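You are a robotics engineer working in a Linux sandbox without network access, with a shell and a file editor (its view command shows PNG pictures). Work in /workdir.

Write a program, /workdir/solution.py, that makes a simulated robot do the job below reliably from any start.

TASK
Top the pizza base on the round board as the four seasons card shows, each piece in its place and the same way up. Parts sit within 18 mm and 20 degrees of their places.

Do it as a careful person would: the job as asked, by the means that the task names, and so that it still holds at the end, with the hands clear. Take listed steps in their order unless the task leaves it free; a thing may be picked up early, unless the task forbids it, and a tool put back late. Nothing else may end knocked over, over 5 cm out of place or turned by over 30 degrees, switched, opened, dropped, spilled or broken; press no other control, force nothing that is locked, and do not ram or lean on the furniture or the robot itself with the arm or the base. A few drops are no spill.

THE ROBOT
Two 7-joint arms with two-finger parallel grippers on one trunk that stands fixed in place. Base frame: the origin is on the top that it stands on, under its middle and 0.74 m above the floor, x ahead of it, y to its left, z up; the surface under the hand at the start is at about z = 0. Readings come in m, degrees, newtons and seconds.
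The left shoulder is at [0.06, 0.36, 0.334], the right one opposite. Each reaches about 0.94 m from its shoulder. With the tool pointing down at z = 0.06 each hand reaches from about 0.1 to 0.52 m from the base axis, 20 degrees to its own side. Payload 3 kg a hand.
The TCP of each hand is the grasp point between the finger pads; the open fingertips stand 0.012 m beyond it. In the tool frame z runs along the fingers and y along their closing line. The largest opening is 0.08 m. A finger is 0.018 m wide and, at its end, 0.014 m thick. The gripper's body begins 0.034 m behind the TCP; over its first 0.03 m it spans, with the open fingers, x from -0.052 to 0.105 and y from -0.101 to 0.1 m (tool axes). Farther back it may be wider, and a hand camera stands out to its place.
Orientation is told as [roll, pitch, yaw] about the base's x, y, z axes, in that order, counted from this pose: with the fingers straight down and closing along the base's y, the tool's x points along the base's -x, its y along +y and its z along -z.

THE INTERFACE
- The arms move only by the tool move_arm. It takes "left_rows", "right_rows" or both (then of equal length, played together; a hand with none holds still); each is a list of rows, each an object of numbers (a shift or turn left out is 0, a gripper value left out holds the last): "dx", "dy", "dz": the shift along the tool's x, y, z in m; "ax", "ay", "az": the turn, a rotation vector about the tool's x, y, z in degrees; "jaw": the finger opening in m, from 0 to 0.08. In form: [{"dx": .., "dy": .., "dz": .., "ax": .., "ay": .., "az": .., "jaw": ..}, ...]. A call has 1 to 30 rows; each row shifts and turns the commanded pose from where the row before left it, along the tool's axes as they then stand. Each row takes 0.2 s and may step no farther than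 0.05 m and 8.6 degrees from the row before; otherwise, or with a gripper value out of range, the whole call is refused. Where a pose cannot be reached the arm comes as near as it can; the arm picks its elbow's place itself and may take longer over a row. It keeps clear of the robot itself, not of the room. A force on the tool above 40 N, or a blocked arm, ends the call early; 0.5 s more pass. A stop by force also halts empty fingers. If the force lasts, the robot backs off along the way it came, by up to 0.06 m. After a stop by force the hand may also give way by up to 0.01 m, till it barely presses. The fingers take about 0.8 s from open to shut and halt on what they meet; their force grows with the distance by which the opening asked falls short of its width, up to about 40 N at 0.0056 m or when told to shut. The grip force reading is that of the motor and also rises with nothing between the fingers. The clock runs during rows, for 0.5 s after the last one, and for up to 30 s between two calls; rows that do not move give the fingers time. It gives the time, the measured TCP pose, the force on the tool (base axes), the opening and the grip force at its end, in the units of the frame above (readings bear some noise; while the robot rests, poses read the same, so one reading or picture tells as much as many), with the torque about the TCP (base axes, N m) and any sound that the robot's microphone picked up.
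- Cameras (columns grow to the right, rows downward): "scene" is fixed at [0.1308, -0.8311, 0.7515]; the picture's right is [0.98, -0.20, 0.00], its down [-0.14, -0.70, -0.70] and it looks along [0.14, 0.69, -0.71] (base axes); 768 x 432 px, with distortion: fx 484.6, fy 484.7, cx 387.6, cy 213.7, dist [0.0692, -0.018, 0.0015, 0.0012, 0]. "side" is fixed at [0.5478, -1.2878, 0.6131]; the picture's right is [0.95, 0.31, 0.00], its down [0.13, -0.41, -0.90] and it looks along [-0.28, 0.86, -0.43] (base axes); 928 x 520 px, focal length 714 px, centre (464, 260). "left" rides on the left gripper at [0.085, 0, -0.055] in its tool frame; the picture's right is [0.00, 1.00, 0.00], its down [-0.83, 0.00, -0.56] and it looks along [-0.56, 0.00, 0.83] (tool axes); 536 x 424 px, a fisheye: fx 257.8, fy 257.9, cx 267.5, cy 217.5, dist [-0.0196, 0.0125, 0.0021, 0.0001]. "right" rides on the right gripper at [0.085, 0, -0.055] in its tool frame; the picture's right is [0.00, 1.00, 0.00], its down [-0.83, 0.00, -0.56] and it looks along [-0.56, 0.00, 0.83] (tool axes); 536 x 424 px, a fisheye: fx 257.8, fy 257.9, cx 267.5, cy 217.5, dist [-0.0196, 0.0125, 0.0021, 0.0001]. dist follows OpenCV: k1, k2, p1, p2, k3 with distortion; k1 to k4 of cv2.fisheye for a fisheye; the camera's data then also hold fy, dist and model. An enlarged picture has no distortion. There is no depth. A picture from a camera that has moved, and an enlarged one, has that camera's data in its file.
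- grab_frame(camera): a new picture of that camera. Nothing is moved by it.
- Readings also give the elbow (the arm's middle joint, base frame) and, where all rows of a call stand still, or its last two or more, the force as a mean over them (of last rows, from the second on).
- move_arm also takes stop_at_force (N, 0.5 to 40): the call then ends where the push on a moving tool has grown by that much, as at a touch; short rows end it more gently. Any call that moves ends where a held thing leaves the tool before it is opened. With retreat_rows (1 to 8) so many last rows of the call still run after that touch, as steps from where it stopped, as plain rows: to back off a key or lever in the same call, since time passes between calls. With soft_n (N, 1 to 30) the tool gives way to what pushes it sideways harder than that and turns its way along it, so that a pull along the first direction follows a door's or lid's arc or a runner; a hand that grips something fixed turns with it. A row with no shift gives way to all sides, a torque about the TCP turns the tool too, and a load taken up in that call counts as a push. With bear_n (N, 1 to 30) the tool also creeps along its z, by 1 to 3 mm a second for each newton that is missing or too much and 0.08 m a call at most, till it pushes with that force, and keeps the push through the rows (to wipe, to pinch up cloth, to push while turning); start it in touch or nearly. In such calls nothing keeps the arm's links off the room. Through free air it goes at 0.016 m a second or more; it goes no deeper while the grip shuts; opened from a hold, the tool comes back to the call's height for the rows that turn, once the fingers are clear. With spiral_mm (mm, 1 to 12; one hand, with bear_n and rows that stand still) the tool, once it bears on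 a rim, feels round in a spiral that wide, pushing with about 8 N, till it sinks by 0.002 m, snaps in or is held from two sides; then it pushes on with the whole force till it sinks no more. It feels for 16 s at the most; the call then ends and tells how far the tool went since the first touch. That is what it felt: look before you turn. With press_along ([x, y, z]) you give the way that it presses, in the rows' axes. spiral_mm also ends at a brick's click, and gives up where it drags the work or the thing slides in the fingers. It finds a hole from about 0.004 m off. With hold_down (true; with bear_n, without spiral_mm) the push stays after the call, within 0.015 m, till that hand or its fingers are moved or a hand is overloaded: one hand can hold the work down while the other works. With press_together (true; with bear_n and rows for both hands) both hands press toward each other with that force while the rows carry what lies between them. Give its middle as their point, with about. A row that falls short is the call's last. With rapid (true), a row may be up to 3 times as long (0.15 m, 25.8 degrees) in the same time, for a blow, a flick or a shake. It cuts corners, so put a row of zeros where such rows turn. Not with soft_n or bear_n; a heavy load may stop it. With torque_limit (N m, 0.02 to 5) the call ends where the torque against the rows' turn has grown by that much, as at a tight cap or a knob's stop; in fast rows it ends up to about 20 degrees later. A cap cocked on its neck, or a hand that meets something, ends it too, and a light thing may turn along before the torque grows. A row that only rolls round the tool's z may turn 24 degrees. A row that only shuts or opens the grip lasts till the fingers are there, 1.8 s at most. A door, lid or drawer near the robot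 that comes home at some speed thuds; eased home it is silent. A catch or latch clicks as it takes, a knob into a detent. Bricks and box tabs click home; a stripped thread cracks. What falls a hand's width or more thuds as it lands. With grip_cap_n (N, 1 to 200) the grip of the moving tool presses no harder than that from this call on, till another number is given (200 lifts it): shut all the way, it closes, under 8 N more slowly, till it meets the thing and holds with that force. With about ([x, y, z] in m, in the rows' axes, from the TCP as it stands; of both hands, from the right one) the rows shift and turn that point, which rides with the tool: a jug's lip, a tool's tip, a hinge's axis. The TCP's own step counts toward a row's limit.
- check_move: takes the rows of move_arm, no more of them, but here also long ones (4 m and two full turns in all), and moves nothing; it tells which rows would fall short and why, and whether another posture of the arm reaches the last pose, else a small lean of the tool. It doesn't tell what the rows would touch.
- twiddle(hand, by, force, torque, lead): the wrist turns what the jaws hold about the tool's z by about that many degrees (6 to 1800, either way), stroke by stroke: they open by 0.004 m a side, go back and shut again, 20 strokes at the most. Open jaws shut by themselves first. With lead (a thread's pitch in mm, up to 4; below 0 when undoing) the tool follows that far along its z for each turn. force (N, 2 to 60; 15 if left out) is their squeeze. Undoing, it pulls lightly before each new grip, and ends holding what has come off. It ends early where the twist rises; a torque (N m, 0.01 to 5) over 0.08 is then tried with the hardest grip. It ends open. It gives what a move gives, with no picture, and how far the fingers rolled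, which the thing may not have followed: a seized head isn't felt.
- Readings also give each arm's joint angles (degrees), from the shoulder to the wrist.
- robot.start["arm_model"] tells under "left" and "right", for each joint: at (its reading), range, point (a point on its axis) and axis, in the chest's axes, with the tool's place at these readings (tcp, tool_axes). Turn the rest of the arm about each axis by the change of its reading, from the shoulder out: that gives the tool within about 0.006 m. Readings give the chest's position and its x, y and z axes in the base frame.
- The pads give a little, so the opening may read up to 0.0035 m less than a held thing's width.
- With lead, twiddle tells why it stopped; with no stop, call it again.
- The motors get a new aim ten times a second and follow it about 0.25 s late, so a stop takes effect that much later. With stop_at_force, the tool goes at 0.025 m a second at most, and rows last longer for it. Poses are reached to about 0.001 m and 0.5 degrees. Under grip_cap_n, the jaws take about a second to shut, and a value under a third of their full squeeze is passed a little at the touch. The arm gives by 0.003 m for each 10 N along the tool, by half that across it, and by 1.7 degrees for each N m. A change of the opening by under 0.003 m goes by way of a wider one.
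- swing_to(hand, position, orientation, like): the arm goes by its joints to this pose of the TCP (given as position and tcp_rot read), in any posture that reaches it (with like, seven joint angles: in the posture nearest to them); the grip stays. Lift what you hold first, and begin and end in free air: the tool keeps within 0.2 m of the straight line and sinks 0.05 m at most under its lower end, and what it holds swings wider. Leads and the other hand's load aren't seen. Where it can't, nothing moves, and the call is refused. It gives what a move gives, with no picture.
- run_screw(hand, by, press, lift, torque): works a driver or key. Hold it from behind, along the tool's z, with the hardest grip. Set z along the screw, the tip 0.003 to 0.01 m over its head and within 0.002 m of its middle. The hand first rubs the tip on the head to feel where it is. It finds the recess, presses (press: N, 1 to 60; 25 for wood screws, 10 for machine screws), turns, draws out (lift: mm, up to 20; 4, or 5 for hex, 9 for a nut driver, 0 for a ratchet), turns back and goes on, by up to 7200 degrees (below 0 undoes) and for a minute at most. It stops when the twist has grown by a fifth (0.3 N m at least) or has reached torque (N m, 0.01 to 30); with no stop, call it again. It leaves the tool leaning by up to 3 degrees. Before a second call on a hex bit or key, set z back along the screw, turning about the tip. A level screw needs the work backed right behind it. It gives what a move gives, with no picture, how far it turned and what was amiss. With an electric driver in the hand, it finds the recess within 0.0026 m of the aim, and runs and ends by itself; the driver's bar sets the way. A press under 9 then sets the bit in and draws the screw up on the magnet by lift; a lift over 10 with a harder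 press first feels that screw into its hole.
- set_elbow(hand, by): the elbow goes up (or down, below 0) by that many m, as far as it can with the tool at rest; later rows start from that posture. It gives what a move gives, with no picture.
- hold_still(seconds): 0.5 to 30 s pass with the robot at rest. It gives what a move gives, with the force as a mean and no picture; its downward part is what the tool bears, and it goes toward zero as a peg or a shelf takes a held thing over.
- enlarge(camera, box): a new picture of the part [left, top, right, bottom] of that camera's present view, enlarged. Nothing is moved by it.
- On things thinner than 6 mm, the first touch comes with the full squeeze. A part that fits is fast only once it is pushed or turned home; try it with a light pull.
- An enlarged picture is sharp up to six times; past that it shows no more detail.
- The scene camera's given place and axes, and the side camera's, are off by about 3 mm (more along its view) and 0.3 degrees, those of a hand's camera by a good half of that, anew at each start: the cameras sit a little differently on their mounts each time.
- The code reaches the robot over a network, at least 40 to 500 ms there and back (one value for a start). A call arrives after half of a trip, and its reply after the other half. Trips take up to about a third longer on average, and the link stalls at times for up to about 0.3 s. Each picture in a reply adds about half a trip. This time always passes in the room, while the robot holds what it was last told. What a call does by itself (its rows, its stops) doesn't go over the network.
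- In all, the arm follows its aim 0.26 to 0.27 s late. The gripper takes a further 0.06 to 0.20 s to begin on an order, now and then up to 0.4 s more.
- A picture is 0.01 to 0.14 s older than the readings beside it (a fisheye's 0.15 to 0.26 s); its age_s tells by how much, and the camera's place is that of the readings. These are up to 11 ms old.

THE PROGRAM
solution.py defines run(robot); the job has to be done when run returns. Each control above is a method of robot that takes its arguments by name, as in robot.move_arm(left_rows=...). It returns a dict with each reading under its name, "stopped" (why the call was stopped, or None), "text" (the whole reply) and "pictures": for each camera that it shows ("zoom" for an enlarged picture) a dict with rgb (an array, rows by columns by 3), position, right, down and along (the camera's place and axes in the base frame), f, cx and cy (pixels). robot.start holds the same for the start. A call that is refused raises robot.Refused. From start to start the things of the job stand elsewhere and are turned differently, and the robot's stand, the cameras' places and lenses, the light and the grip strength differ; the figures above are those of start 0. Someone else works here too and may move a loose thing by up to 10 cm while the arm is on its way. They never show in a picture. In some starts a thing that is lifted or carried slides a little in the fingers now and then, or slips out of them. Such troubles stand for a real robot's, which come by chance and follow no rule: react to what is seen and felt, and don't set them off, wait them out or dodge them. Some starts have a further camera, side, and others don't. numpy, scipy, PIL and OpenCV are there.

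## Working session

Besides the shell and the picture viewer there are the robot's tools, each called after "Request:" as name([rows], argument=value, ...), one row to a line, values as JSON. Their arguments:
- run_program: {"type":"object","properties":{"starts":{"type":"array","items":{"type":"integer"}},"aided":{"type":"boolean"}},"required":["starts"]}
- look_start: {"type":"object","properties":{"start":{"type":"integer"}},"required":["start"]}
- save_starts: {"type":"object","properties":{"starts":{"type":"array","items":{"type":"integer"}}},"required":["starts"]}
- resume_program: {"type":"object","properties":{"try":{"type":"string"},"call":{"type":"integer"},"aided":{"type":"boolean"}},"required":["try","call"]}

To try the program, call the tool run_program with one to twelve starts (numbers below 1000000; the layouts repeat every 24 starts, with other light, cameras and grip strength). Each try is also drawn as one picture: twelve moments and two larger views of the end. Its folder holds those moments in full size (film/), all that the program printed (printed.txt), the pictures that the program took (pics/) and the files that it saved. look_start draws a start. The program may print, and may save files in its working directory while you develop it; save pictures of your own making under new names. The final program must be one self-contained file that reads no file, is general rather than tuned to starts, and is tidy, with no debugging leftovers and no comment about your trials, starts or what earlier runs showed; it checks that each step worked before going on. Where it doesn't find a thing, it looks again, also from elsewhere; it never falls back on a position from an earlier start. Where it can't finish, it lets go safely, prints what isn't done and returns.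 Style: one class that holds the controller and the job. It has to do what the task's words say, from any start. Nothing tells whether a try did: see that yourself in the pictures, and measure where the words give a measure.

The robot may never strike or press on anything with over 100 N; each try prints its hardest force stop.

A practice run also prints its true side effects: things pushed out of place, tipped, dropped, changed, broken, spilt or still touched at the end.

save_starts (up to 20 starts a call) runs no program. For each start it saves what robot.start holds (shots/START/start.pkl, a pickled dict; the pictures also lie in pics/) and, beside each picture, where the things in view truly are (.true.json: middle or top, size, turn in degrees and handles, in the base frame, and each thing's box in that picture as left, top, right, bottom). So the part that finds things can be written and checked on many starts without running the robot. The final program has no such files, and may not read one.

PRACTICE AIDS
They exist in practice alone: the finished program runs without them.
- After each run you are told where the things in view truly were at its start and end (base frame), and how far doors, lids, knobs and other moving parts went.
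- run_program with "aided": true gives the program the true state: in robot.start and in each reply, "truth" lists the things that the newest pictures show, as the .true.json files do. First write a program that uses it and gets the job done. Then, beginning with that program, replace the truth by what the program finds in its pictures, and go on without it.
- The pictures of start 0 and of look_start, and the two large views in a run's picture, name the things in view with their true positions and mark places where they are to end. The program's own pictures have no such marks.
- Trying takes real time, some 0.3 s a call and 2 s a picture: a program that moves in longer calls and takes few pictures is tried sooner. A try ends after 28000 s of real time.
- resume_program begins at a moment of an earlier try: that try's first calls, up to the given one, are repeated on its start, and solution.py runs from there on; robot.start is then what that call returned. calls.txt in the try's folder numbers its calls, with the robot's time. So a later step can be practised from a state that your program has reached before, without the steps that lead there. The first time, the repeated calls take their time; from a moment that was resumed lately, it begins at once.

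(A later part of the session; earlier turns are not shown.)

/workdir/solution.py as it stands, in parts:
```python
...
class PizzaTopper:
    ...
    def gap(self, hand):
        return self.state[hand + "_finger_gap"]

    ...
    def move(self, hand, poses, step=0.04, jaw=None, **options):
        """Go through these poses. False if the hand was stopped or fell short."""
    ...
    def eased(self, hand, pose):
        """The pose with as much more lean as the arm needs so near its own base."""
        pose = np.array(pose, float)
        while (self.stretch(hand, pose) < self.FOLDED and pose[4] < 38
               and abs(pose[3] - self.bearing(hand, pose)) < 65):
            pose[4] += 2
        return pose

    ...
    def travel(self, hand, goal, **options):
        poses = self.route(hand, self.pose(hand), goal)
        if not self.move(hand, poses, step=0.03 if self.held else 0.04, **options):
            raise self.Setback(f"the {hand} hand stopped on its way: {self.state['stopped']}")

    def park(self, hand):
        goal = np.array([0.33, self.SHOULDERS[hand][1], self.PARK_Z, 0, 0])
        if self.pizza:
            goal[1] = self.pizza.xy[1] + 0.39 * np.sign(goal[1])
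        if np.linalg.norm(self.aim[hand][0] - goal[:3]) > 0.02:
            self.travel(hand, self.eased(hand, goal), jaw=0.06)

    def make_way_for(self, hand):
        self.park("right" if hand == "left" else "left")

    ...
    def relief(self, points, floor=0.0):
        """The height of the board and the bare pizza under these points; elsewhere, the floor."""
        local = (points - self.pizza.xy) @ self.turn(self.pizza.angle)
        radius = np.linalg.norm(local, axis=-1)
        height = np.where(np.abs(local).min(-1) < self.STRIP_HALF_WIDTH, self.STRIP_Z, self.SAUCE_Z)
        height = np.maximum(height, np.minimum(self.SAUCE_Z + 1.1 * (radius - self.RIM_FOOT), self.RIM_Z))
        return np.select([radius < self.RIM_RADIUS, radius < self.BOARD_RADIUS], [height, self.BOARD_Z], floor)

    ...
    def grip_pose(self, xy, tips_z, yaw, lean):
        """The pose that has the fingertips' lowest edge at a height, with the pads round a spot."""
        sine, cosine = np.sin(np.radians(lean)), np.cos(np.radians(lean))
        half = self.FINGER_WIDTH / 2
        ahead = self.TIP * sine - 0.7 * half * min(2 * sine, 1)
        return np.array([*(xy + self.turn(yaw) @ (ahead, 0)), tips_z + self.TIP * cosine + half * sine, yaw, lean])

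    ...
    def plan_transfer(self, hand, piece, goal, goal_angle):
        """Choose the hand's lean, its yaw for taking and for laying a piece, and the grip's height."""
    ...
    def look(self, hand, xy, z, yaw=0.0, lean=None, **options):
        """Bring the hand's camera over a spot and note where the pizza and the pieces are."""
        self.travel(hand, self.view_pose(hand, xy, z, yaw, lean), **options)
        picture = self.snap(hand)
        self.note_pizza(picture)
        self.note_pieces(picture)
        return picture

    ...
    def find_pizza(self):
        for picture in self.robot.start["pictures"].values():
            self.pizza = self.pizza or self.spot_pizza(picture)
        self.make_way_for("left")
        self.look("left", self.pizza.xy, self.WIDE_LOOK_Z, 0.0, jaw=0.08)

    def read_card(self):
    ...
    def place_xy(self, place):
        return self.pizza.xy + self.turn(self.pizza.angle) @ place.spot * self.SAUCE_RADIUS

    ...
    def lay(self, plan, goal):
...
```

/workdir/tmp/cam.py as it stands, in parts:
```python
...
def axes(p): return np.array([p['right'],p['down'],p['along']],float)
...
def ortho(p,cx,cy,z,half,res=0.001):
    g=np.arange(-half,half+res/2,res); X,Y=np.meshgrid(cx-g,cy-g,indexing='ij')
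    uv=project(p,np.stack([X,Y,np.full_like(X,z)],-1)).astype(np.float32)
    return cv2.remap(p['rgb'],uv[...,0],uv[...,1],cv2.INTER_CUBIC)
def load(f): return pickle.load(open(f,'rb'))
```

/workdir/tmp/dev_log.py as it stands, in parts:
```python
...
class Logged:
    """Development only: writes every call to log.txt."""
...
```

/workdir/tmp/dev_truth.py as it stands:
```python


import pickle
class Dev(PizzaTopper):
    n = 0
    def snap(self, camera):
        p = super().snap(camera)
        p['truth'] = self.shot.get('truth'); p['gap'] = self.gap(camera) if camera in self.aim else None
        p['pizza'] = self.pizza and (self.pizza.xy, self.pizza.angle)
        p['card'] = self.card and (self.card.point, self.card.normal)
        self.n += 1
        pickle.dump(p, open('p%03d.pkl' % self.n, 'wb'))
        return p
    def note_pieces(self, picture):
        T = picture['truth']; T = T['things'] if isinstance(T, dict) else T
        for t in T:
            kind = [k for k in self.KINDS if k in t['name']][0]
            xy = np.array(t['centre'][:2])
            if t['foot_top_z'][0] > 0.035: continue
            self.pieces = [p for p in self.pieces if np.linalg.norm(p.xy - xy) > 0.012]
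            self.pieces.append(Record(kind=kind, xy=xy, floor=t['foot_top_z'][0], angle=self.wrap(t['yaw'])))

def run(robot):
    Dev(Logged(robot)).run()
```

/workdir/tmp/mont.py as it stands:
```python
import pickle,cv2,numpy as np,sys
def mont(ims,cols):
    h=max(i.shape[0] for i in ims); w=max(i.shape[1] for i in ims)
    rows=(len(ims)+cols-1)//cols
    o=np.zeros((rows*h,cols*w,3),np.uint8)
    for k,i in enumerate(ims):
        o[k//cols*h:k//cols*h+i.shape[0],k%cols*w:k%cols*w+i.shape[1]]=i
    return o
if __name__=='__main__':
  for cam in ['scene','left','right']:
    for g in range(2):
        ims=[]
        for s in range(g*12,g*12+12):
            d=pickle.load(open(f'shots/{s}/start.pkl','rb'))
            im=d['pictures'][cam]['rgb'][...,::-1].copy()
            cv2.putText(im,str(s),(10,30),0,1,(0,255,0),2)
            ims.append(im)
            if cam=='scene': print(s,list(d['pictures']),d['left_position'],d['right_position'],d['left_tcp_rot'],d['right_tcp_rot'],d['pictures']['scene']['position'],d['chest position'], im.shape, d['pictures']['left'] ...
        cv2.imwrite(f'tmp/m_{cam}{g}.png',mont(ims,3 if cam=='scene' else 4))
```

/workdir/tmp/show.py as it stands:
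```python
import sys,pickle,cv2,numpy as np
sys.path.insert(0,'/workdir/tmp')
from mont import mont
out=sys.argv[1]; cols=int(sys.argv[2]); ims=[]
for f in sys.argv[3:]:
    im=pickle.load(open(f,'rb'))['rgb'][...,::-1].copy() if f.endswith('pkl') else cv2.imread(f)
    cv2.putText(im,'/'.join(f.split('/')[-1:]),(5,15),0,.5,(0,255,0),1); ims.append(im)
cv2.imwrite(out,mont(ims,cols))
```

```bash
cd /workdir && cat > tmp/probe_flip.py <<'E'

class Probe(Dev):
    def say(self, hand, tag):
        print(tag, 'gap %.4f g %.1f' % (self.gap(hand), self.state[hand + '_grip_force']), 'F', self.state[hand + '_contact_force'], self.state['stopped'] and self.state['stopped'][:90])

    def take(self, plan, piece, shut=0.0, force=8):
        hand, shape = plan.hand, self.KINDS[piece.kind]
        pose = lambda z: self.grip_pose(piece.xy, z, plan.take_yaw, plan.lean)
        self.travel(hand, pose(piece.floor + shape.height + 0.008), jaw=plan.opening)
        self.snap(hand)
        self.move(hand, [pose(piece.floor + plan.hold)], step=0.004, stop_at_force=3)
        self.move(hand, [], jaw=shut, grip_cap_n=force)
        self.say(hand, 'took ' + piece.kind + ' %.4f %d' % (shut, force))
        self.held = piece

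    def facing(self, hand, shape, hold, lean, back=0.0):
        frame = Rotation.from_euler('xyz', (-90, 0, 0) if hand == 'left' else (0, 90, -90), degrees=True)
        grip = self.grip_pose(np.zeros(2), hold - shape.height / 2 + back, 0, lean)
        roll, pitch, yaw = (frame * Rotation.from_euler('y', lean, degrees=True)).as_euler('xyz', degrees=True)
        return np.r_[np.array([0.34, -0.04, 0.18]) + frame.apply(grip[:3]), yaw, pitch, roll]

    def flip(self, piece, goal, a):
        b = 'left' if a == 'right' else 'right'
        shape = self.KINDS[piece.kind]
        shut, force = (0.033, 8) if piece.kind == 'mozzarella' else (0, 8)
        self.make_way_for(a)
        plan = self.plan_transfer(a, piece, goal, 90)
        plan2 = self.plan_transfer(b, Record(kind=piece.kind, xy=goal, floor=float(self.relief(goal, 0.008)), angle=90), goal, 90)
        print(piece.kind, plan.lean, plan.hold, plan2.lean, plan2.hold)
        self.take(plan, piece, shut, force)
        self.pieces = [p for p in self.pieces if p is not piece]
        side = {'left': 1, 'right': -1}
        ready = {h: np.array([0.38, -0.04 + side[h] * 0.13, 0.2, 0, 0]) for h in side}
        self.travel(a, ready[a])
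        self.held = None
        self.travel(b, self.eased(b, ready[b] + (0, side[b] * 0.1, 0, 0, 0)), jaw=plan2.width + 0.022)
        print('a', self.move(a, [self.facing(a, shape, plan.hold, plan.lean)]), self.state[a + '_joint angles']); self.say(a, 'a')
        print('b', self.move(b, [self.facing(b, shape, plan2.hold, plan2.lean, 0.05)]), self.state[b + '_joint angles'])
        self.snap(b); self.snap('scene')
        print('b2', self.move(b, [self.facing(b, shape, plan2.hold, plan2.lean)], step=0.005, stop_at_force=3))
        self.snap(b)
        self.move(b, [], jaw=shut, grip_cap_n=force); self.say(b, 'b shut')
        self.move(a, [], jaw=plan.width + 0.022)
        self.move(a, [self.facing(a, shape, plan.hold, plan.lean, 0.05)], step=0.015)
        self.move(a, [self.eased(a, ready[a] + (0, side[a] * 0.1, 0, 0, 0))])
        self.park(a)
        self.held = piece
        self.move(b, [ready[b] + (0, 0, 0, 0, plan2.lean)], step=0.03); self.say(b, 'b back')
        self.lay(plan2, goal)
        self.look(b, goal, self.CLOSE_LOOK_Z, plan2.lay_yaw)

    def run(self):
        self.find_pizza()
        self.read_card()
        for hand, side in (("left", 1), ("right", -1)):
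            self.make_way_for(hand)
            self.look(hand, self.pizza.xy + (-0.02, side * 0.26), self.WIDE_LOOK_Z)
        def first(kind, side=None):
            return max((p for p in self.pieces if p.kind == kind and np.linalg.norm(p.xy - self.pizza.xy) > 0.15 and (side is None or (p.xy[1] > -0.2) == side)), key=lambda p: p.xy[0])
        for kind, a in (('tomato', 'right'), ('mushroom', 'left'), ('sausage', 'right'), ('mozzarella', 'left'), ('olive', 'left')):
            place = [p for p in self.places if p.kind == kind][0]
            try:
                self.flip(first(kind, a == 'left'), self.place_xy(place), a)
            except self.Setback as e:
                print('SETBACK', e); self.held = None; return
        self.make_way_for('left')
        self.look('left', self.pizza.xy, self.WIDE_LOOK_Z)
        self.look('left', self.pizza.xy, 0.08)
        for kind, side, shut, force in (('mozzarella', True, 0.034, 8), ('mozzarella', False, 0.031, 8), ('mushroom', True, 0, 14), ('mushroom', True, 0, 25), ('olive', True, 0, 14), ('olive', True, 0, 25),
                                        ('tomato', False, 0, 14), ('tomato', False, 0, 25), ('sausage', False, 0, 14), ('sausage', False, 0, 25)):
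            hand = 'left' if side else 'right'
            piece = first(kind, side)
            place = [p for p in self.places if p.kind == kind and min(np.linalg.norm(q.xy - self.place_xy(p)) for q in self.pieces) > 0.015][0]
            goal = self.place_xy(place)
            try:
                self.make_way_for(hand)
                plan = self.plan_transfer(hand, piece, goal, 90)
                self.take(plan, piece, shut, force)
                self.pieces = [p for p in self.pieces if p is not piece]
                self.look(hand, goal, 0.062, plan.lay_yaw, plan.lean); self.say(hand, '  carried')
                self.lay(plan, goal)
                self.look(hand, goal, self.CLOSE_LOOK_Z, plan.lay_yaw)
            except self.Setback as e:
                print('SETBACK', e); self.held = None

def run(robot):
    Probe(Logged(robot)).run()
E
cat src/[a-h]_*.py tmp/dev_log.py tmp/dev_truth.py tmp/probe_flip.py > solution.py
```

```text
(no output)
```

Request:
run_program(starts=[0], aided=true)

```text
start 0: the program ran to its end; ended at 174 s after 92 calls; force stops 0; side effects: seasons mozzarella1 is still touched; picture: runs/016_start0/film.png
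truly, at the start (base frame, m): mozzarella slice middle [0.226, -0.477, 0.015], turned -89.0 degrees; sausage slice middle [0.292, -0.476, 0.014], turned -52.0 degrees; sausage slice middle [0.358, -0.475, 0.014], turned -15.0 degrees; sausage slice middle [0.424, -0.473, 0.014], turned 22.0 degrees; mozzarella slice middle [0.273, 0.114, 0.015], turned -31.0 degrees; black olive middle [0.339, 0.113, 0.017], turned 6.0 degrees; black olive middle [0.405, 0.111, 0.017], turned 43.0 degrees; black olive middle [0.471, 0.109, 0.017], turned 80.0 degrees; mozzarella slice middle [0.268, 0.05, 0.015], turned 29.0 degrees; mushroom cap middle [0.334, 0.049, 0.016], turned 66.0 degrees; mushroom cap middle [0.4, 0.047, 0.016], turned 103.0 degrees; mushroom cap middle [0.466, 0.046, 0.016], turned 140.0 degrees; mozzarella slice middle [0.228, -0.413, 0.015], turned 91.0 degrees; tomato half middle [0.294, -0.412, 0.016], turned 128.0 degrees; tomato half middle [0.36, -0.411, 0.016], turned 165.0 degrees; tomato half middle [0.426, -0.409, 0.016], turned -158.0 degrees
truly, at the end (base frame, m): mozzarella slice middle [0.226, -0.477, 0.015], turned -89.0 degrees; sausage slice middle [0.292, -0.476, 0.014], turned -52.0 degrees; sausage slice middle [0.358, -0.475, 0.014], turned -15.0 degrees; sausage slice middle [0.416, -0.253, 0.026], turned 33.0 degrees; mozzarella slice middle [0.272, 0.114, 0.016], turned -33.0 degrees; black olive middle [0.339, 0.113, 0.017], turned 6.0 degrees; black olive middle [0.405, 0.111, 0.017], turned 43.0 degrees; black olive middle [0.471, 0.109, 0.017], turned 80.0 degrees; mozzarella slice middle [0.268, 0.05, 0.015], turned 29.0 degrees; mushroom cap middle [0.334, 0.049, 0.016], turned 66.0 degrees; mushroom cap middle [0.4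, 0.047, 0.016], turned 103.0 degrees; mushroom cap middle [0.292, -0.125, 0.028], turned -88.0 degrees; mozzarella slice middle [0.228, -0.413, 0.015], turned 91.0 degrees; tomato half middle [0.294, -0.412, 0.016], turned 128.0 degrees; tomato half middle [0.36, -0.411, 0.016], turned 165.0 degrees; tomato half middle [0.291, -0.25, 0.028], turned 124.0 degrees
tomato 18 0.0015 0 0.0015
took tomato 0.0000 8 gap 0.0283 g 8.5 F [-0.6, 0.3, -0.2] None
a True [6.8, 25.7, 9.6, 154.5, 105.4, 103.9, -1.1]
a gap 0.0283 g 8.5 F [0.1, -0.1, 0.0] None
b True [34.8, 11.1, -7.0, 157.5, 117.4, 85.7, -79.3]
b2 True
b shut gap 0.0289 g 6.1 F [0.2, 0.5, 0.1] None
b back gap 0.0286 g 5.1 F [-0.3, -0.2, -0.4] None
mushroom 0 0.0015 0 0.0015
took mushroom 0.0000 8 gap 0.0304 g 5.9 F [-0.7, 0.1, 0.0] None
a True [51.2, 14.2, -15.2, 153.0, 126.2, 85.0, -77.3]
a gap 0.0304 g 5.4 F [-0.5, -0.8, -0.8] None
solution.py:727: UserWarning: Gimbal lock detected. Setting third angle to zero since it is not possible to uniquely determine all angles.
  self.flip(first(kind, a == 'left'), self.place_xy(place), a)
b True [11.2, 8.5, 0.9, 162.2, 102.2, 87.7, 8.9]
b2 True
b shut gap 0.0309 g 8.2 F [2.3, 0.2, 0.2] None
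b back gap 0.0309 g 8.0 F [0.3, 0.7, 0.3] None
sausage 0 0.0015 0 0.0015
took sausage 0.0000 8 gap 0.0280 g 7.6 F [-0.1, 0.4, 1.0] None
a True [9.2, 9.7, 12.1, 159.8, 110.4, 84.1, 9.4]
a gap 0.0280 g 7.4 F [-0.8, 0.0, 0.8] None
b True [49.2, 11.8, -21.2, 157.9, 118.7, 88.6, -78.5]
b2 True
b shut gap 0.0278 g 9.3 F [0.1, 0.8, 2.8] None
b back gap 0.0274 g 6.5 F [0.8, 0.5, 0.3] None
mozzarella 0 0.002 0 0.005999999999999998
took mozzarella 0.0330 8 gap 0.0329 g 2.1 F [0.7, 0.5, -0.6] None
SETBACK the left hand stopped on its way: stopped in row 1 (left hand): the held thing left the tool; the commanded pose is now the measured one
```

```bash
cd /workdir && tail -5 runs/016_start0/log.txt | cut -c1-400; ls runs/016_start0/*.pkl | wc -l; python tmp/show.py tmp/a.png 3 runs/016_start0/p0{06,07,08,09,10,12,14,15,17,19,20,21}.pkl
```

```text
88 move_arm move<travel<take<flip t=169.0 left rows=13 pos=[0.2741, 0.1126, 0.0408] rot=[0.2, -0.2, -36.0] F=[0.4, 0.3, 0.6] gap=0.0527 g=0.1 q=[44, 11, 2, 166, -13, 2, 23] {}
89 grab_frame snap<snap<take<flip {'camera': 'left'}
90 move_arm move<take<flip<run t=171.1 left rows=5 pos=[0.2733, 0.113, 0.0218] rot=[0.2, -0.1, -36.0] F=[0.4, -1.0, -0.3] gap=0.0527 g=0.1 q=[48, 16, -2, 165, -14, -2, 24] {'stop_at_force': 3}
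91 move_arm move<take<flip<run t=173.3 left rows=1 pos=[0.2733, 0.1131, 0.0218] rot=[0.2, -0.1, -36.0] F=[0.7, 0.5, -0.6] gap=0.0329 g=2.1 q=[48, 16, -2, 165, -14, -2, 24] {'grip_cap_n': 8}
92 move_arm move<travel<flip<run t=174.2 left rows=8 pos=[0.2733, 0.1128, 0.0226] rot=[0.2, -0.2, -36.0] F=[0.0, 0.1, 0.4] gap=0.0328 g=2.4 q=[48, 16, -2, 165, -15, -2, 25] {} STOP stopped in row 1 (left hand): the held thing left the tool; the commanded pose is now the measured one
21
```

View /workdir/tmp/a.png

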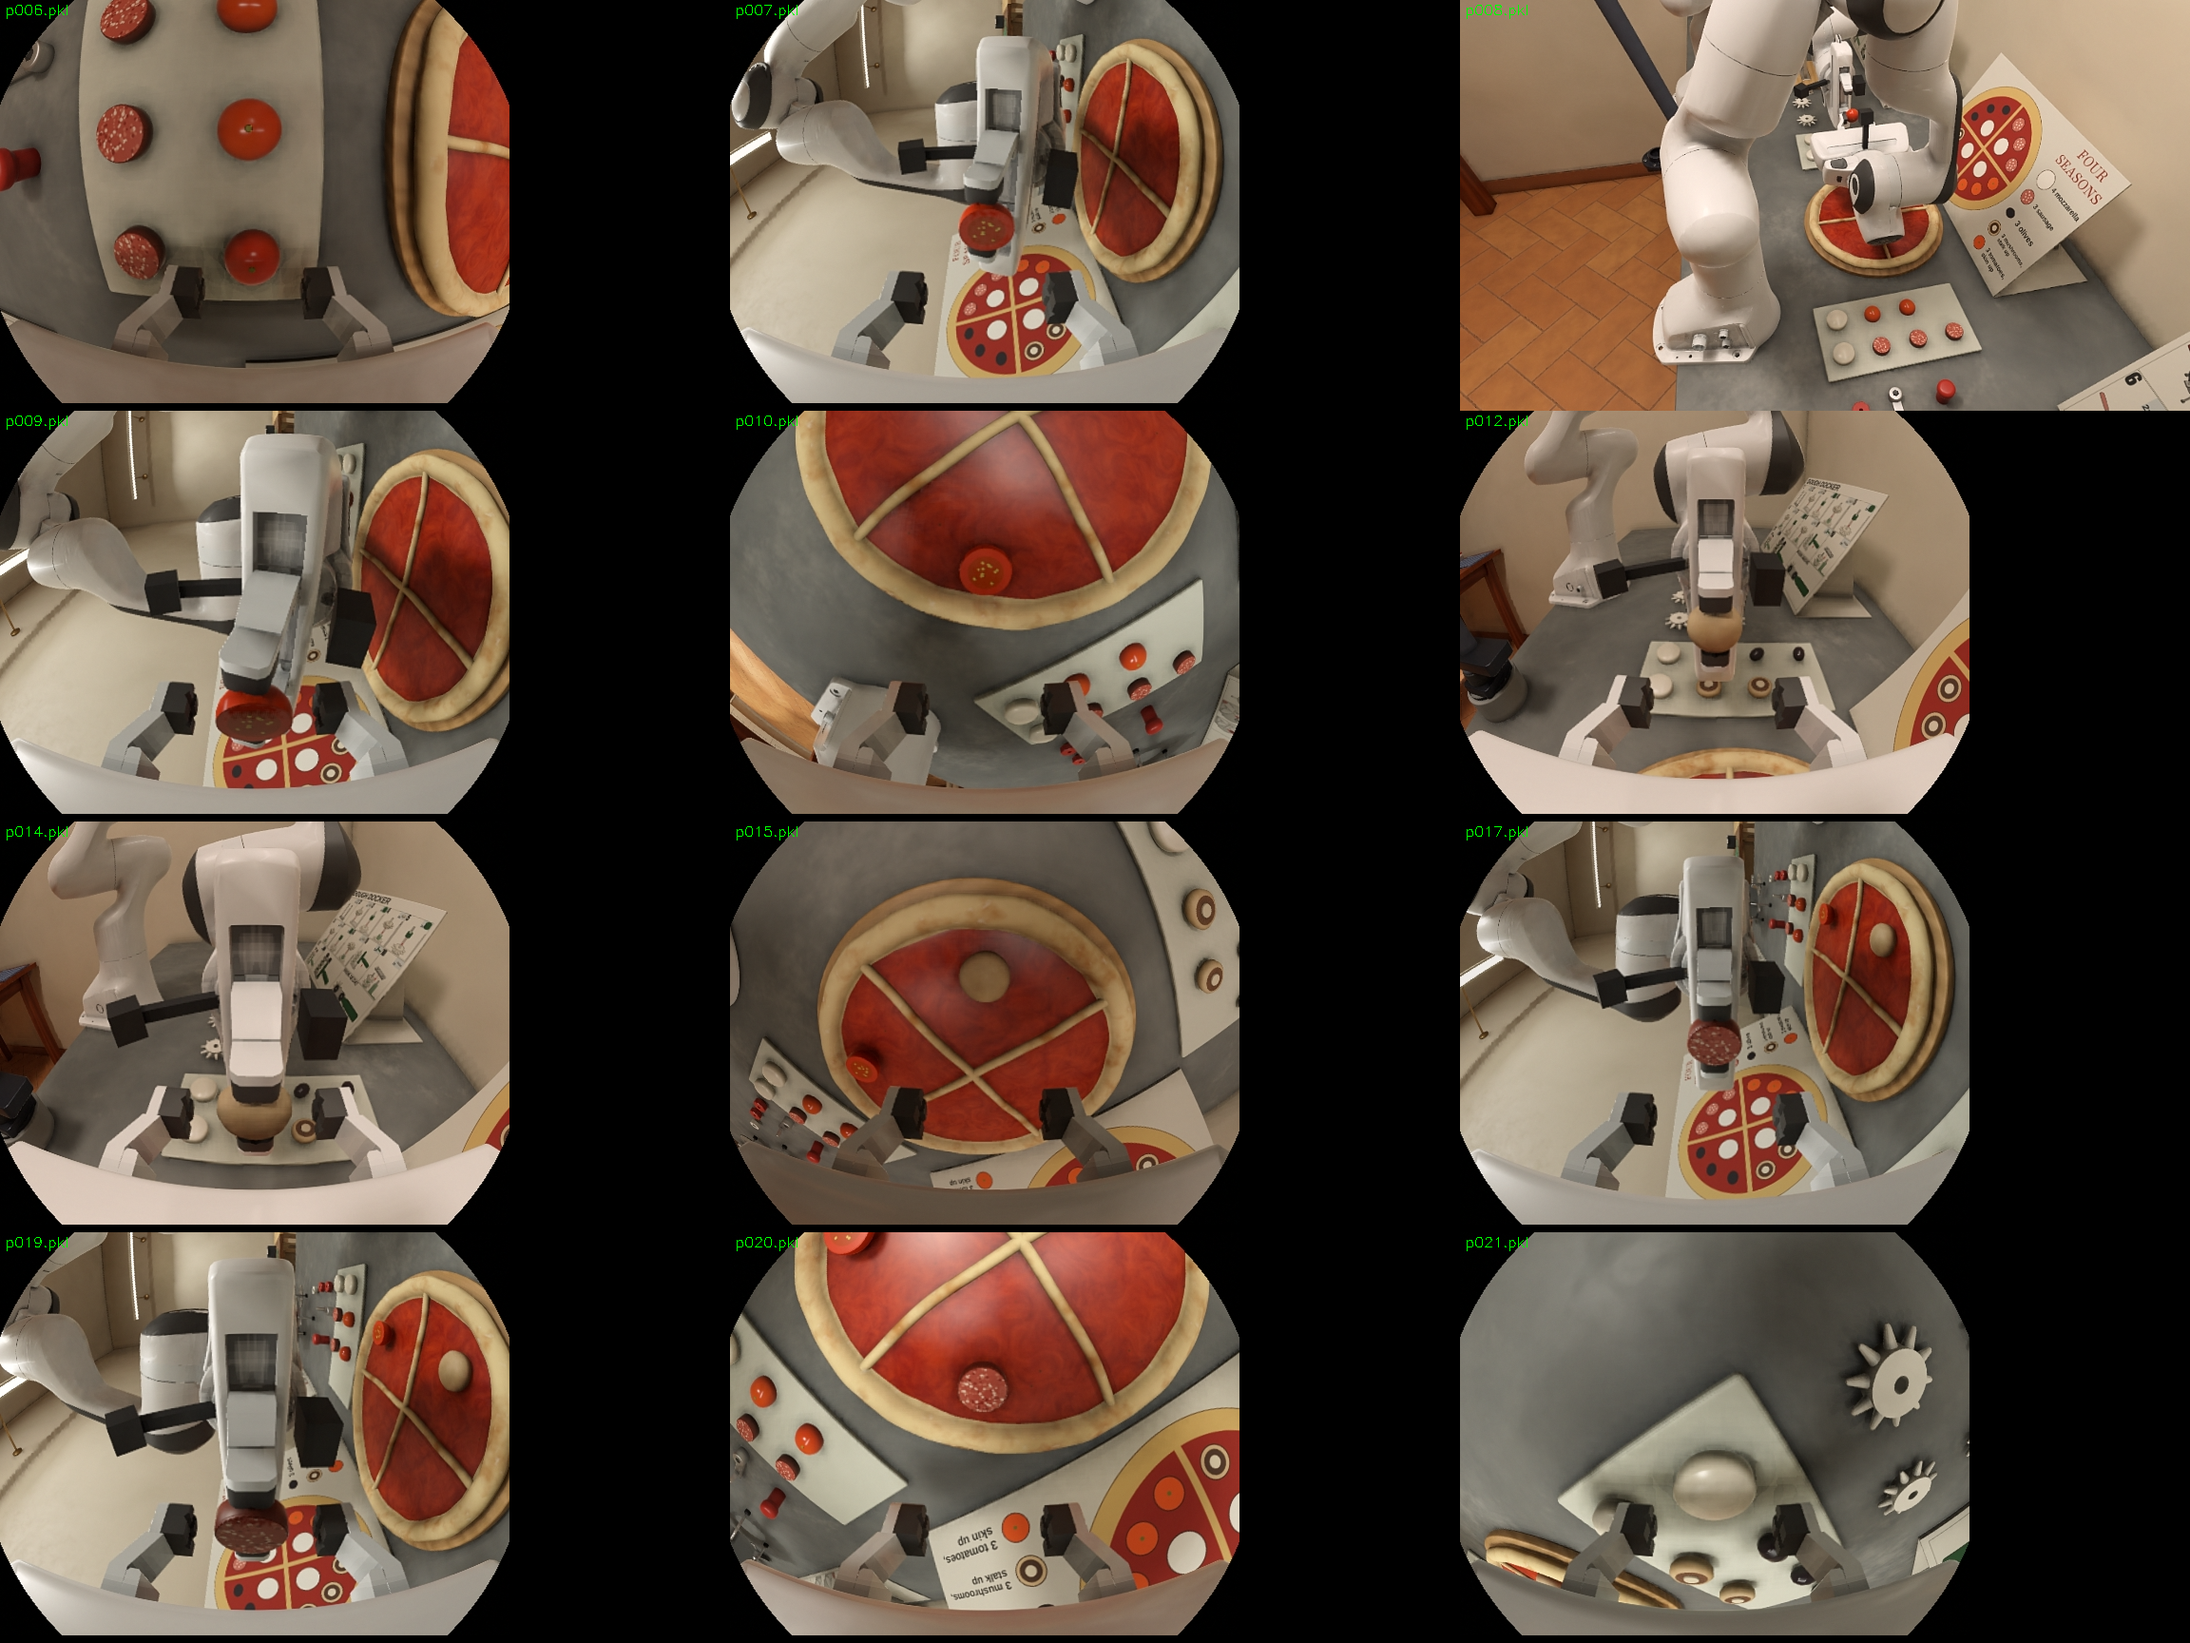

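```bash
cd /workdir && python - <<'E'
s=open('tmp/probe_flip.py').read()
s=s.replace("        self.held = piece\n\n    def facing","""        self.held = piece
        for k in range(3):
            ok = self.move(hand, [pose(piece.floor + 0.03)], step=0.01); self.say(hand, '  lift')
            if ok: break

    def facing""")
s=s.replace("(0.033, 8) if","(0.032, 8) if")
s=s.replace("self.move(a, [], jaw=plan.width + 0.022)","self.move(a, [], jaw=plan.width + 0.022)\n        self.move(b, [self.facing(b, shape, plan2.hold, plan2.lean, 0.002)]); self.say(b, 'b nudge')")
s=s.replace("(('tomato', 'right'), ('mushroom', 'left'), ('sausage', 'right'), ('mozzarella', 'left'), ('olive', 'left'))","(('mozzarella', 'left'), ('olive', 'left'), ('tomato', 'right'), ('mushroom', 'left'))")
s=s.replace("('mozzarella', True, 0.034, 8), ('mozzarella', False, 0.031, 8)","('mozzarella', True, 0.032, 8), ('mozzarella', False, 0.030, 8), ('mozzarella', False, 0.028, 12)")
open('tmp/probe_flip.py','w').write(s)
E
cat src/[a-h]_*.py tmp/dev_log.py tmp/dev_truth.py tmp/probe_flip.py > solution.py
```

```text
(no output)
```

Request:
run_program(starts=[1], aided=true)

```text
start 1: the program ran to its end; ended at 509 s after 285 calls; force stops 0; side effects: none; picture: runs/017_start1/film.png
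truly, at the start (base frame, m): mozzarella slice middle [0.258, -0.457, 0.015], turned -99.0 degrees; sausage slice middle [0.324, -0.467, 0.014], turned -62.0 degrees; sausage slice middle [0.389, -0.477, 0.014], turned -25.0 degrees; sausage slice middle [0.454, -0.487, 0.014], turned 12.0 degrees; mozzarella slice middle [0.174, 0.112, 0.015], turned -31.0 degrees; black olive middle [0.24, 0.111, 0.017], turned 6.0 degrees; black olive middle [0.306, 0.109, 0.017], turned 43.0 degrees; black olive middle [0.372, 0.108, 0.017], turned 80.0 degrees; mozzarella slice middle [0.169, 0.048, 0.015], turned 29.0 degrees; mushroom cap middle [0.235, 0.047, 0.016], turned 66.0 degrees; mushroom cap middle [0.301, 0.046, 0.016], turned 103.0 degrees; mushroom cap middle [0.367, 0.044, 0.016], turned 140.0 degrees; mozzarella slice middle [0.271, -0.394, 0.015], turned 81.0 degrees; tomato half middle [0.336, -0.404, 0.016], turned 118.0 degrees; tomato half middle [0.402, -0.414, 0.016], turned 155.0 degrees; tomato half middle [0.467, -0.424, 0.016], turned -168.0 degrees
truly, at the end (base frame, m): mozzarella slice middle [0.39, -0.206, 0.027], turned -139.0 degrees; sausage slice middle [0.324, -0.467, 0.014], turned -62.0 degrees; sausage slice middle [0.444, -0.197, 0.026], turned -45.0 degrees; sausage slice middle [0.424, -0.236, 0.026], turned -24.0 degrees; mozzarella slice middle [0.322, -0.143, 0.027], turned 102.0 degrees; black olive middle [0.24, 0.111, 0.017], turned 6.0 degrees; black olive middle [0.38, -0.087, 0.029], turned -90.0 degrees; black olive middle [0.419, -0.108, 0.029], turned -90.0 degrees; mozzarella slice middle [0.385, -0.139, 0.027], turned 156.0 degrees; mushroom cap middle [0.27, -0.148, 0.028], turned 79.0 degrees; mushroom cap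 middle [0.329, -0.086, 0.028], turned -4.0 degrees; mushroom cap middle [0.291, -0.108, 0.028], turned -87.0 degrees; mozzarella slice middle [0.325, -0.206, 0.027], turned 133.0 degrees; tomato half middle [0.335, -0.263, 0.028], turned -153.0 degrees; tomato half middle [0.273, -0.203, 0.028], turned 151.0 degrees; tomato half middle [0.296, -0.239, 0.028], turned 134.0 degrees
0.0287 g 5.0 F [-0.1, 0.4, 0.0] None
b back gap 0.0280 g 6.3 F [-0.1, -0.1, -0.2] None
mushroom 0 0.0015 0 0.0015
took mushroom 0.0000 8 gap 0.0304 g 6.3 F [-0.7, 0.2, 0.5] None
  lift gap 0.0304 g 6.2 F [0.0, -0.7, -0.9] None
a True [63.9, 14.6, -27.2, 153.9, 128.3, 87.2, -76.1]
a gap 0.0304 g 6.6 F [0.2, -0.2, -0.3] None
b True [9.8, 8.7, 2.3, 162.1, 102.0, 87.7, 8.8]
b2 True
b shut gap 0.0318 g 6.1 F [0.6, -0.3, -0.3] None
b nudge gap 0.0314 g 5.2 F [-0.4, -0.8, -0.7] None
b back gap 0.0314 g 4.8 F [0.6, -0.2, 0.0] None
took mozzarella 0.0320 8 gap 0.0335 g 4.5 F [-1.1, 0.2, 0.2] None
  lift gap 0.0328 g 3.4 F [-0.4, -0.6, 0.3] stopped in row 2 (left hand): the held thing left the tool; the commanded pose is now the 
  lift gap 0.0327 g 2.7 F [-0.6, -0.7, -0.2] None
  carried gap 0.0327 g 3.2 F [0.5, -0.2, -0.3] None
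took mozzarella 0.0300 8 gap 0.0343 g 7.0 F [0.0, -0.5, 0.1] None
  lift gap 0.0318 g 4.6 F [0.3, 0.2, 0.0] None
  carried gap 0.0318 g 4.5 F [0.2, 0.5, 0.1] None
took mozzarella 0.0280 12 gap 0.0297 g 7.9 F [0.9, -0.4, 0.5] None
  lift gap 0.0291 g 6.6 F [-0.2, 0.6, -0.8] None
  carried gap 0.0291 g 7.3 F [0.3, 0.8, -0.1] None
took mushroom 0.0000 14 gap 0.0304 g 11.5 F [0.4, -0.1, 0.0] None
  lift gap 0.0304 g 11.5 F [-0.5, -0.4, -1.2] None
  carried gap 0.0304 g 11.4 F [0.2, -0.4, 0.1] None
took mushroom 0.0000 25 gap 0.0291 g 21.1 F [0.1, -0.3, 0.1] None
  lift gap 0.0291 g 21.6 F [0.6, 0.4, -0.2] None
  carried gap 0.0291 g 21.2 F [-0.2, -0.3, -0.4] None
took olive 0.0000 14 gap 0.0173 g 10.8 F [-0.3, -0.1, 0.4] None
  lift gap 0.0173 g 11.5 F [0.2, 0.4, -0.6] None
  carried gap 0.0171 g 11.4 F [0.0, 1.1, -0.8] None
took olive 0.0000 25 gap 0.0167 g 22.6 F [-0.4, 0.7, -0.4] None
  lift gap 0.0167 g 22.6 F [-0.1, -0.1, -0.2] None
  carried gap 0.0167 g 22.5 F [0.4, -0.2, 0.3] None
took tomato 0.0000 14 gap 0.0281 g 11.6 F [-0.4, -0.3, 0.1] None
  lift gap 0.0281 g 11.4 F [-0.4, 0.0, 0.3] None
  carried gap 0.0281 g 11.1 F [-0.1, -1.4, 0.6] None
took tomato 0.0000 25 gap 0.0273 g 21.7 F [0.0, 0.0, 0.4] None
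  lift gap 0.0273 g 21.7 F [-0.1, 0.3, -0.3] None
  carried gap 0.0266 g 22.5 F [-0.9, 0.0, 0.2] None
took sausage 0.0000 14 gap 0.0277 g 10.4 F [0.8, -0.6, -0.3] None
  lift gap 0.0273 g 11.2 F [0.3, -0.3, 0.4] None
  carried gap 0.0273 g 11.1 F [0.7, 0.4, -0.4] None
took sausage 0.0000 25 gap 0.0269 g 19.8 F [-0.4, 0.0, -0.3] None
  lift gap 0.0269 g 20.3 F [0.5, 0.1, -0.9] None
  carried gap 0.0269 g 20.2 F [-1.0, -0.3, -0.2] None
```

```bash
cd /workdir && head -24 runs/017_start1/printed.txt | cut -c1-150; python - <<'E'
import pickle,glob,sys,cv2,numpy as np
sys.path.insert(0,'tmp')
from cam import *; from mont import mont
fs=sorted(glob.glob('runs/017_start1/p*.pkl'))
print(len(fs))
ims=[load(fs[i])['rgb'][...,::-1] for i in (6,8,9,11,13,14,26,27,28)]
ims=[i[:424,:536] for i in ims]
cv2.imwrite('tmp/a.png',mont(ims,3))
for t in load(fs[26])['truth']:
    if t['tilt']>2: print(t)
E
```

```text
mozzarella 12 0.0015 0 0.005999999999999998
took mozzarella 0.0320 8 gap 0.0335 g 5.2 F [-0.7, 0.6, 2.3] None
  lift gap 0.0326 g 3.0 F [-0.2, 0.8, -0.7] None
a True [71.6, 21.1, -38.9, 148.6, 115.3, 95.8, -71.2]
a gap 0.0326 g 2.7 F [0.7, 0.2, -0.1] None
solution.py:731: UserWarning: Gimbal lock detected. Setting third angle to zero since it is not possible to uniquely determine all angles.
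  self.flip(first(kind, a == 'left'), self.place_xy(place), a)
b True [5.1, 9.0, 5.7, 162.0, 100.4, 87.4, 8.7]
b2 True
b shut gap 0.0348 g 4.1 F [-0.1, -0.8, 0.2] None
b nudge gap 0.0325 g 2.3 F [-0.5, 0.3, -0.3] None
b back gap 0.0325 g 2.2 F [0.0, 0.6, 0.3] None
olive 0 0.0055 30 0.0053499122305102655
took olive 0.0000 8 gap 0.0174 g 7.2 F [0.5, 0.0, 0.8] None
  lift gap 0.0174 g 7.1 F [0.2, -0.5, -0.8] None
a True [83.0, 18.4, -45.4, 154.8, 130.9, 91.9, -72.9]
a gap 0.0174 g 7.1 F [-0.4, -0.7, -0.2] None
b False [-8.1, 31.3, 12.0, 151.9, 88.5, 111.2, -5.7]
b2 False
b shut gap 0.0000 g 3.0 F [-1.0, 0.1, 0.6] None
b nudge gap 0.0000 g 2.5 F [-0.3, -0.1, -0.2] stopped in row 1 (right hand): the arm was blocked (hand on something outside); the comman
b back gap 0.0000 g 2.9 F [-0.9, -0.6, -0.4] None
tomato 12 0.0015 0 0.0015
took tomato 0.0000 8 gap 0.0289 g 7.0 F [0.0, 0.0, -0.2] None
60
{'name': 'mozzarella slice', 'centre': [0.322, -0.143, 0.027], 'size': [0.038, 0.036, 0.013], 'yaw': 102.0, 'tilt': 180, 'foot_top_z': [0.02, 0.033]}
{'name': 'black olive', 'centre': [0.322, 0.062, 0.017], 'size': [0.025, 0.019, 0.018], 'yaw': -69.0, 'tilt': 36, 'foot_top_z': [0.004, 0.03]}
{'name': 'mushroom cap', 'centre': [0.291, -0.108, 0.028], 'size': [0.032, 0.031, 0.016], 'yaw': -87.0, 'tilt': 180, 'foot_top_z': [0.02, 0.036]}
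{'name': 'tomato half', 'centre': [0.296, -0.238, 0.028], 'size': [0.03, 0.029, 0.017], 'yaw': 134.0, 'tilt': 180, 'foot_top_z': [0.02, 0.037]}
```

View /workdir/tmp/a.png

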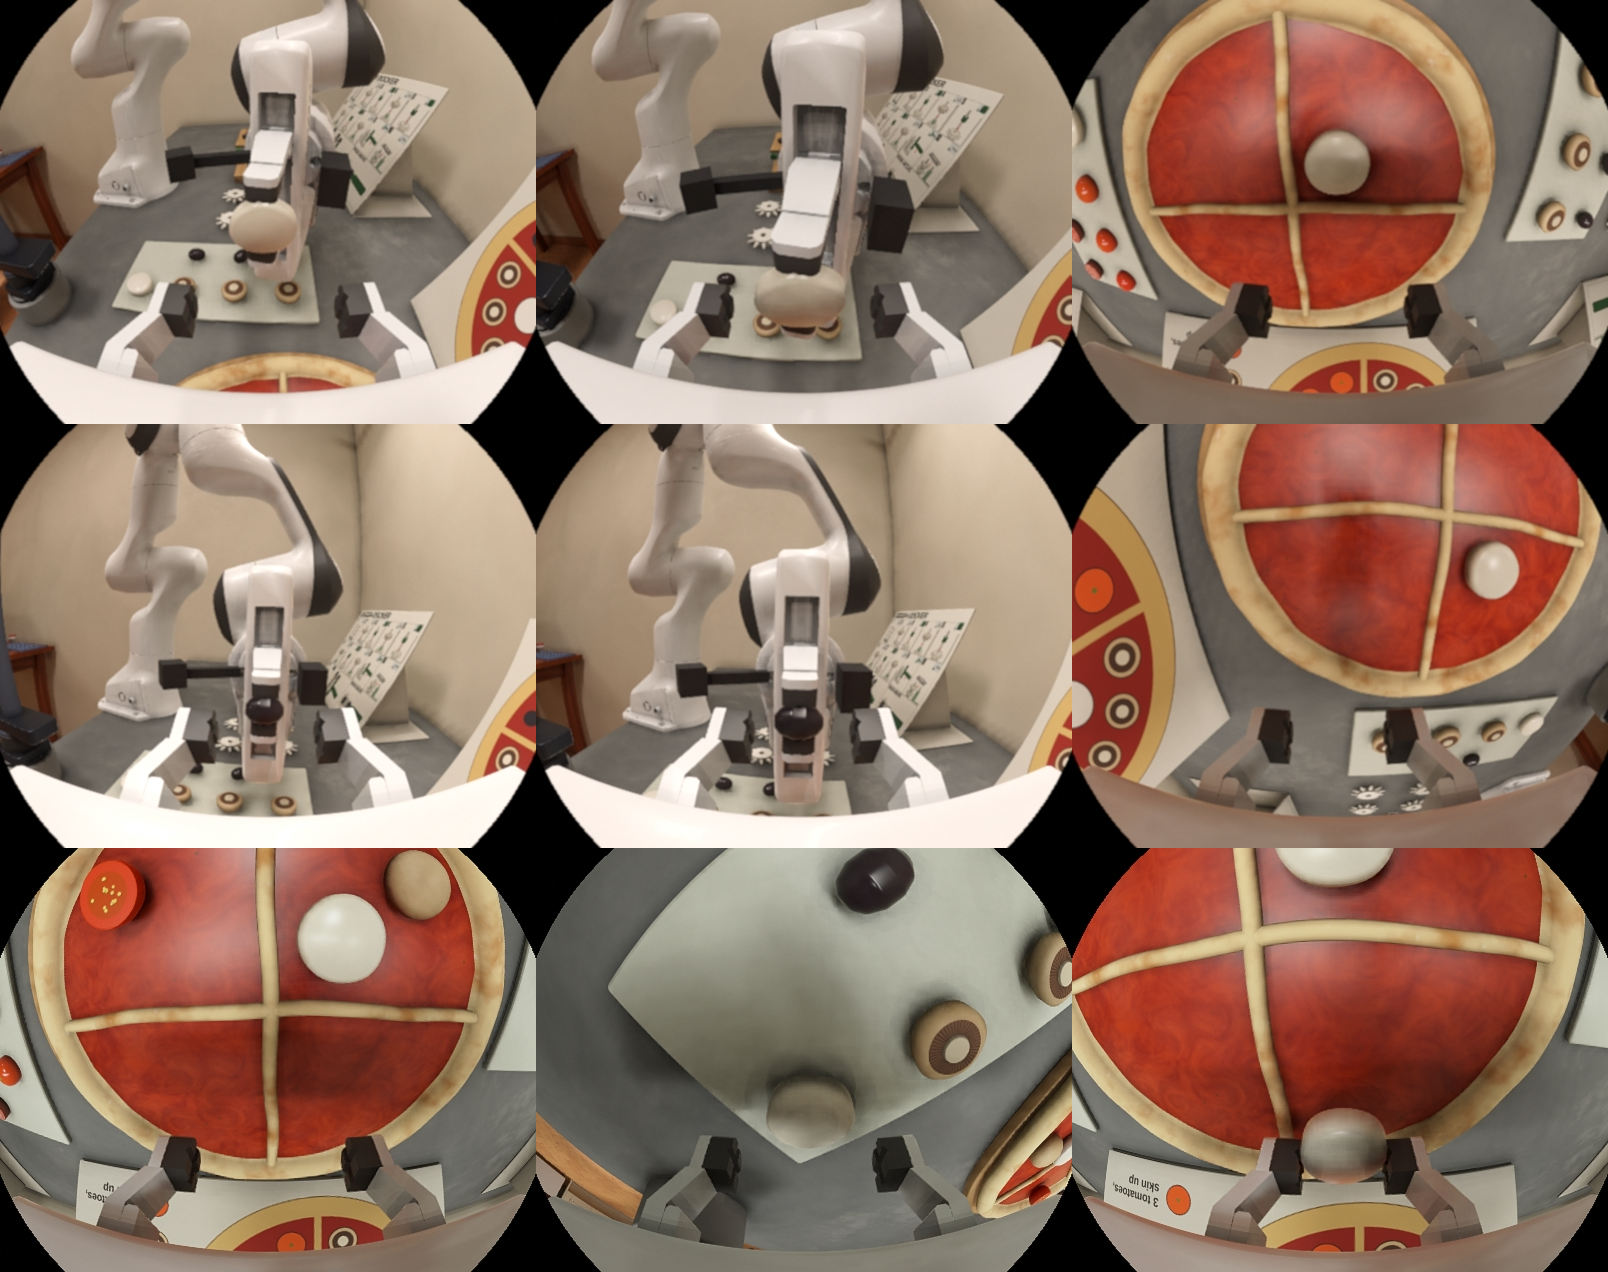

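```bash
cd /workdir && cat > tmp/data.py <<'E'
import pickle,glob,sys,cv2,numpy as np,os
sys.path.insert(0,'/workdir/tmp')
from cam import *; from mont import mont
KINDS=['mozzarella','sausage','olive','mushroom','tomato']
def files(pattern='runs/01[3-9]*'):
    return [f for d in sorted(glob.glob('/workdir/'+pattern)) for f in sorted(glob.glob(d+'/p*.pkl'))]
def things(p):
    T=p.get('truth') or []; T=T['things'] if isinstance(T,dict) else T
    return [dict(t,kind=[k for k in KINDS if k in t['name']][0]) for t in T]
def usable(p): return p.get('model')=='fisheye' and p['along'][2]<-0.55 and p['position'][2]<0.3 and p.get('pizza') is not None
E
python - <<'E'
import sys; sys.path.insert(0,'tmp')
from data import *
rng=np.random.default_rng(0)
groups={}
for f in files():
    p=load(f)
    if not usable(p): continue
    for t in things(p):
        c=np.array(t['centre']); d=c-p['position']
        cam=axes(p)@d
        if t['foot_top_z'][0]>0.03 or cam[1]/cam[2]>0.18 or np.hypot(*d[:2])>-d[2]*1.0: continue
        key=(t['kind'],t['foot_top_z'][0]>0.015,t['tilt']>90 and t['kind'] in('tomato','mushroom'))
        groups.setdefault(key,[]).append((f,c))
ims=[]
for key in sorted(groups):
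    L=groups[key]; print(key,len(L))
    for i in rng.choice(len(L),14*(1 if key[2] else 1),replace=len(L)<14):
        f,c=L[i]; ims.append(ortho(load(f),c[0],c[1],c[2],0.028,0.0005)[...,::-1])
cv2.imwrite('tmp/a.png',mont(ims,14))
E
```

```text
('mozzarella', False, False) 168
('mozzarella', True, False) 993
('mushroom', False, False) 265
('mushroom', True, False) 300
('mushroom', True, True) 17
('olive', False, False) 142
('olive', True, False) 237
('sausage', False, False) 138
('sausage', True, False) 311
('tomato', False, False) 247
('tomato', True, False) 234
('tomato', True, True) 17
```

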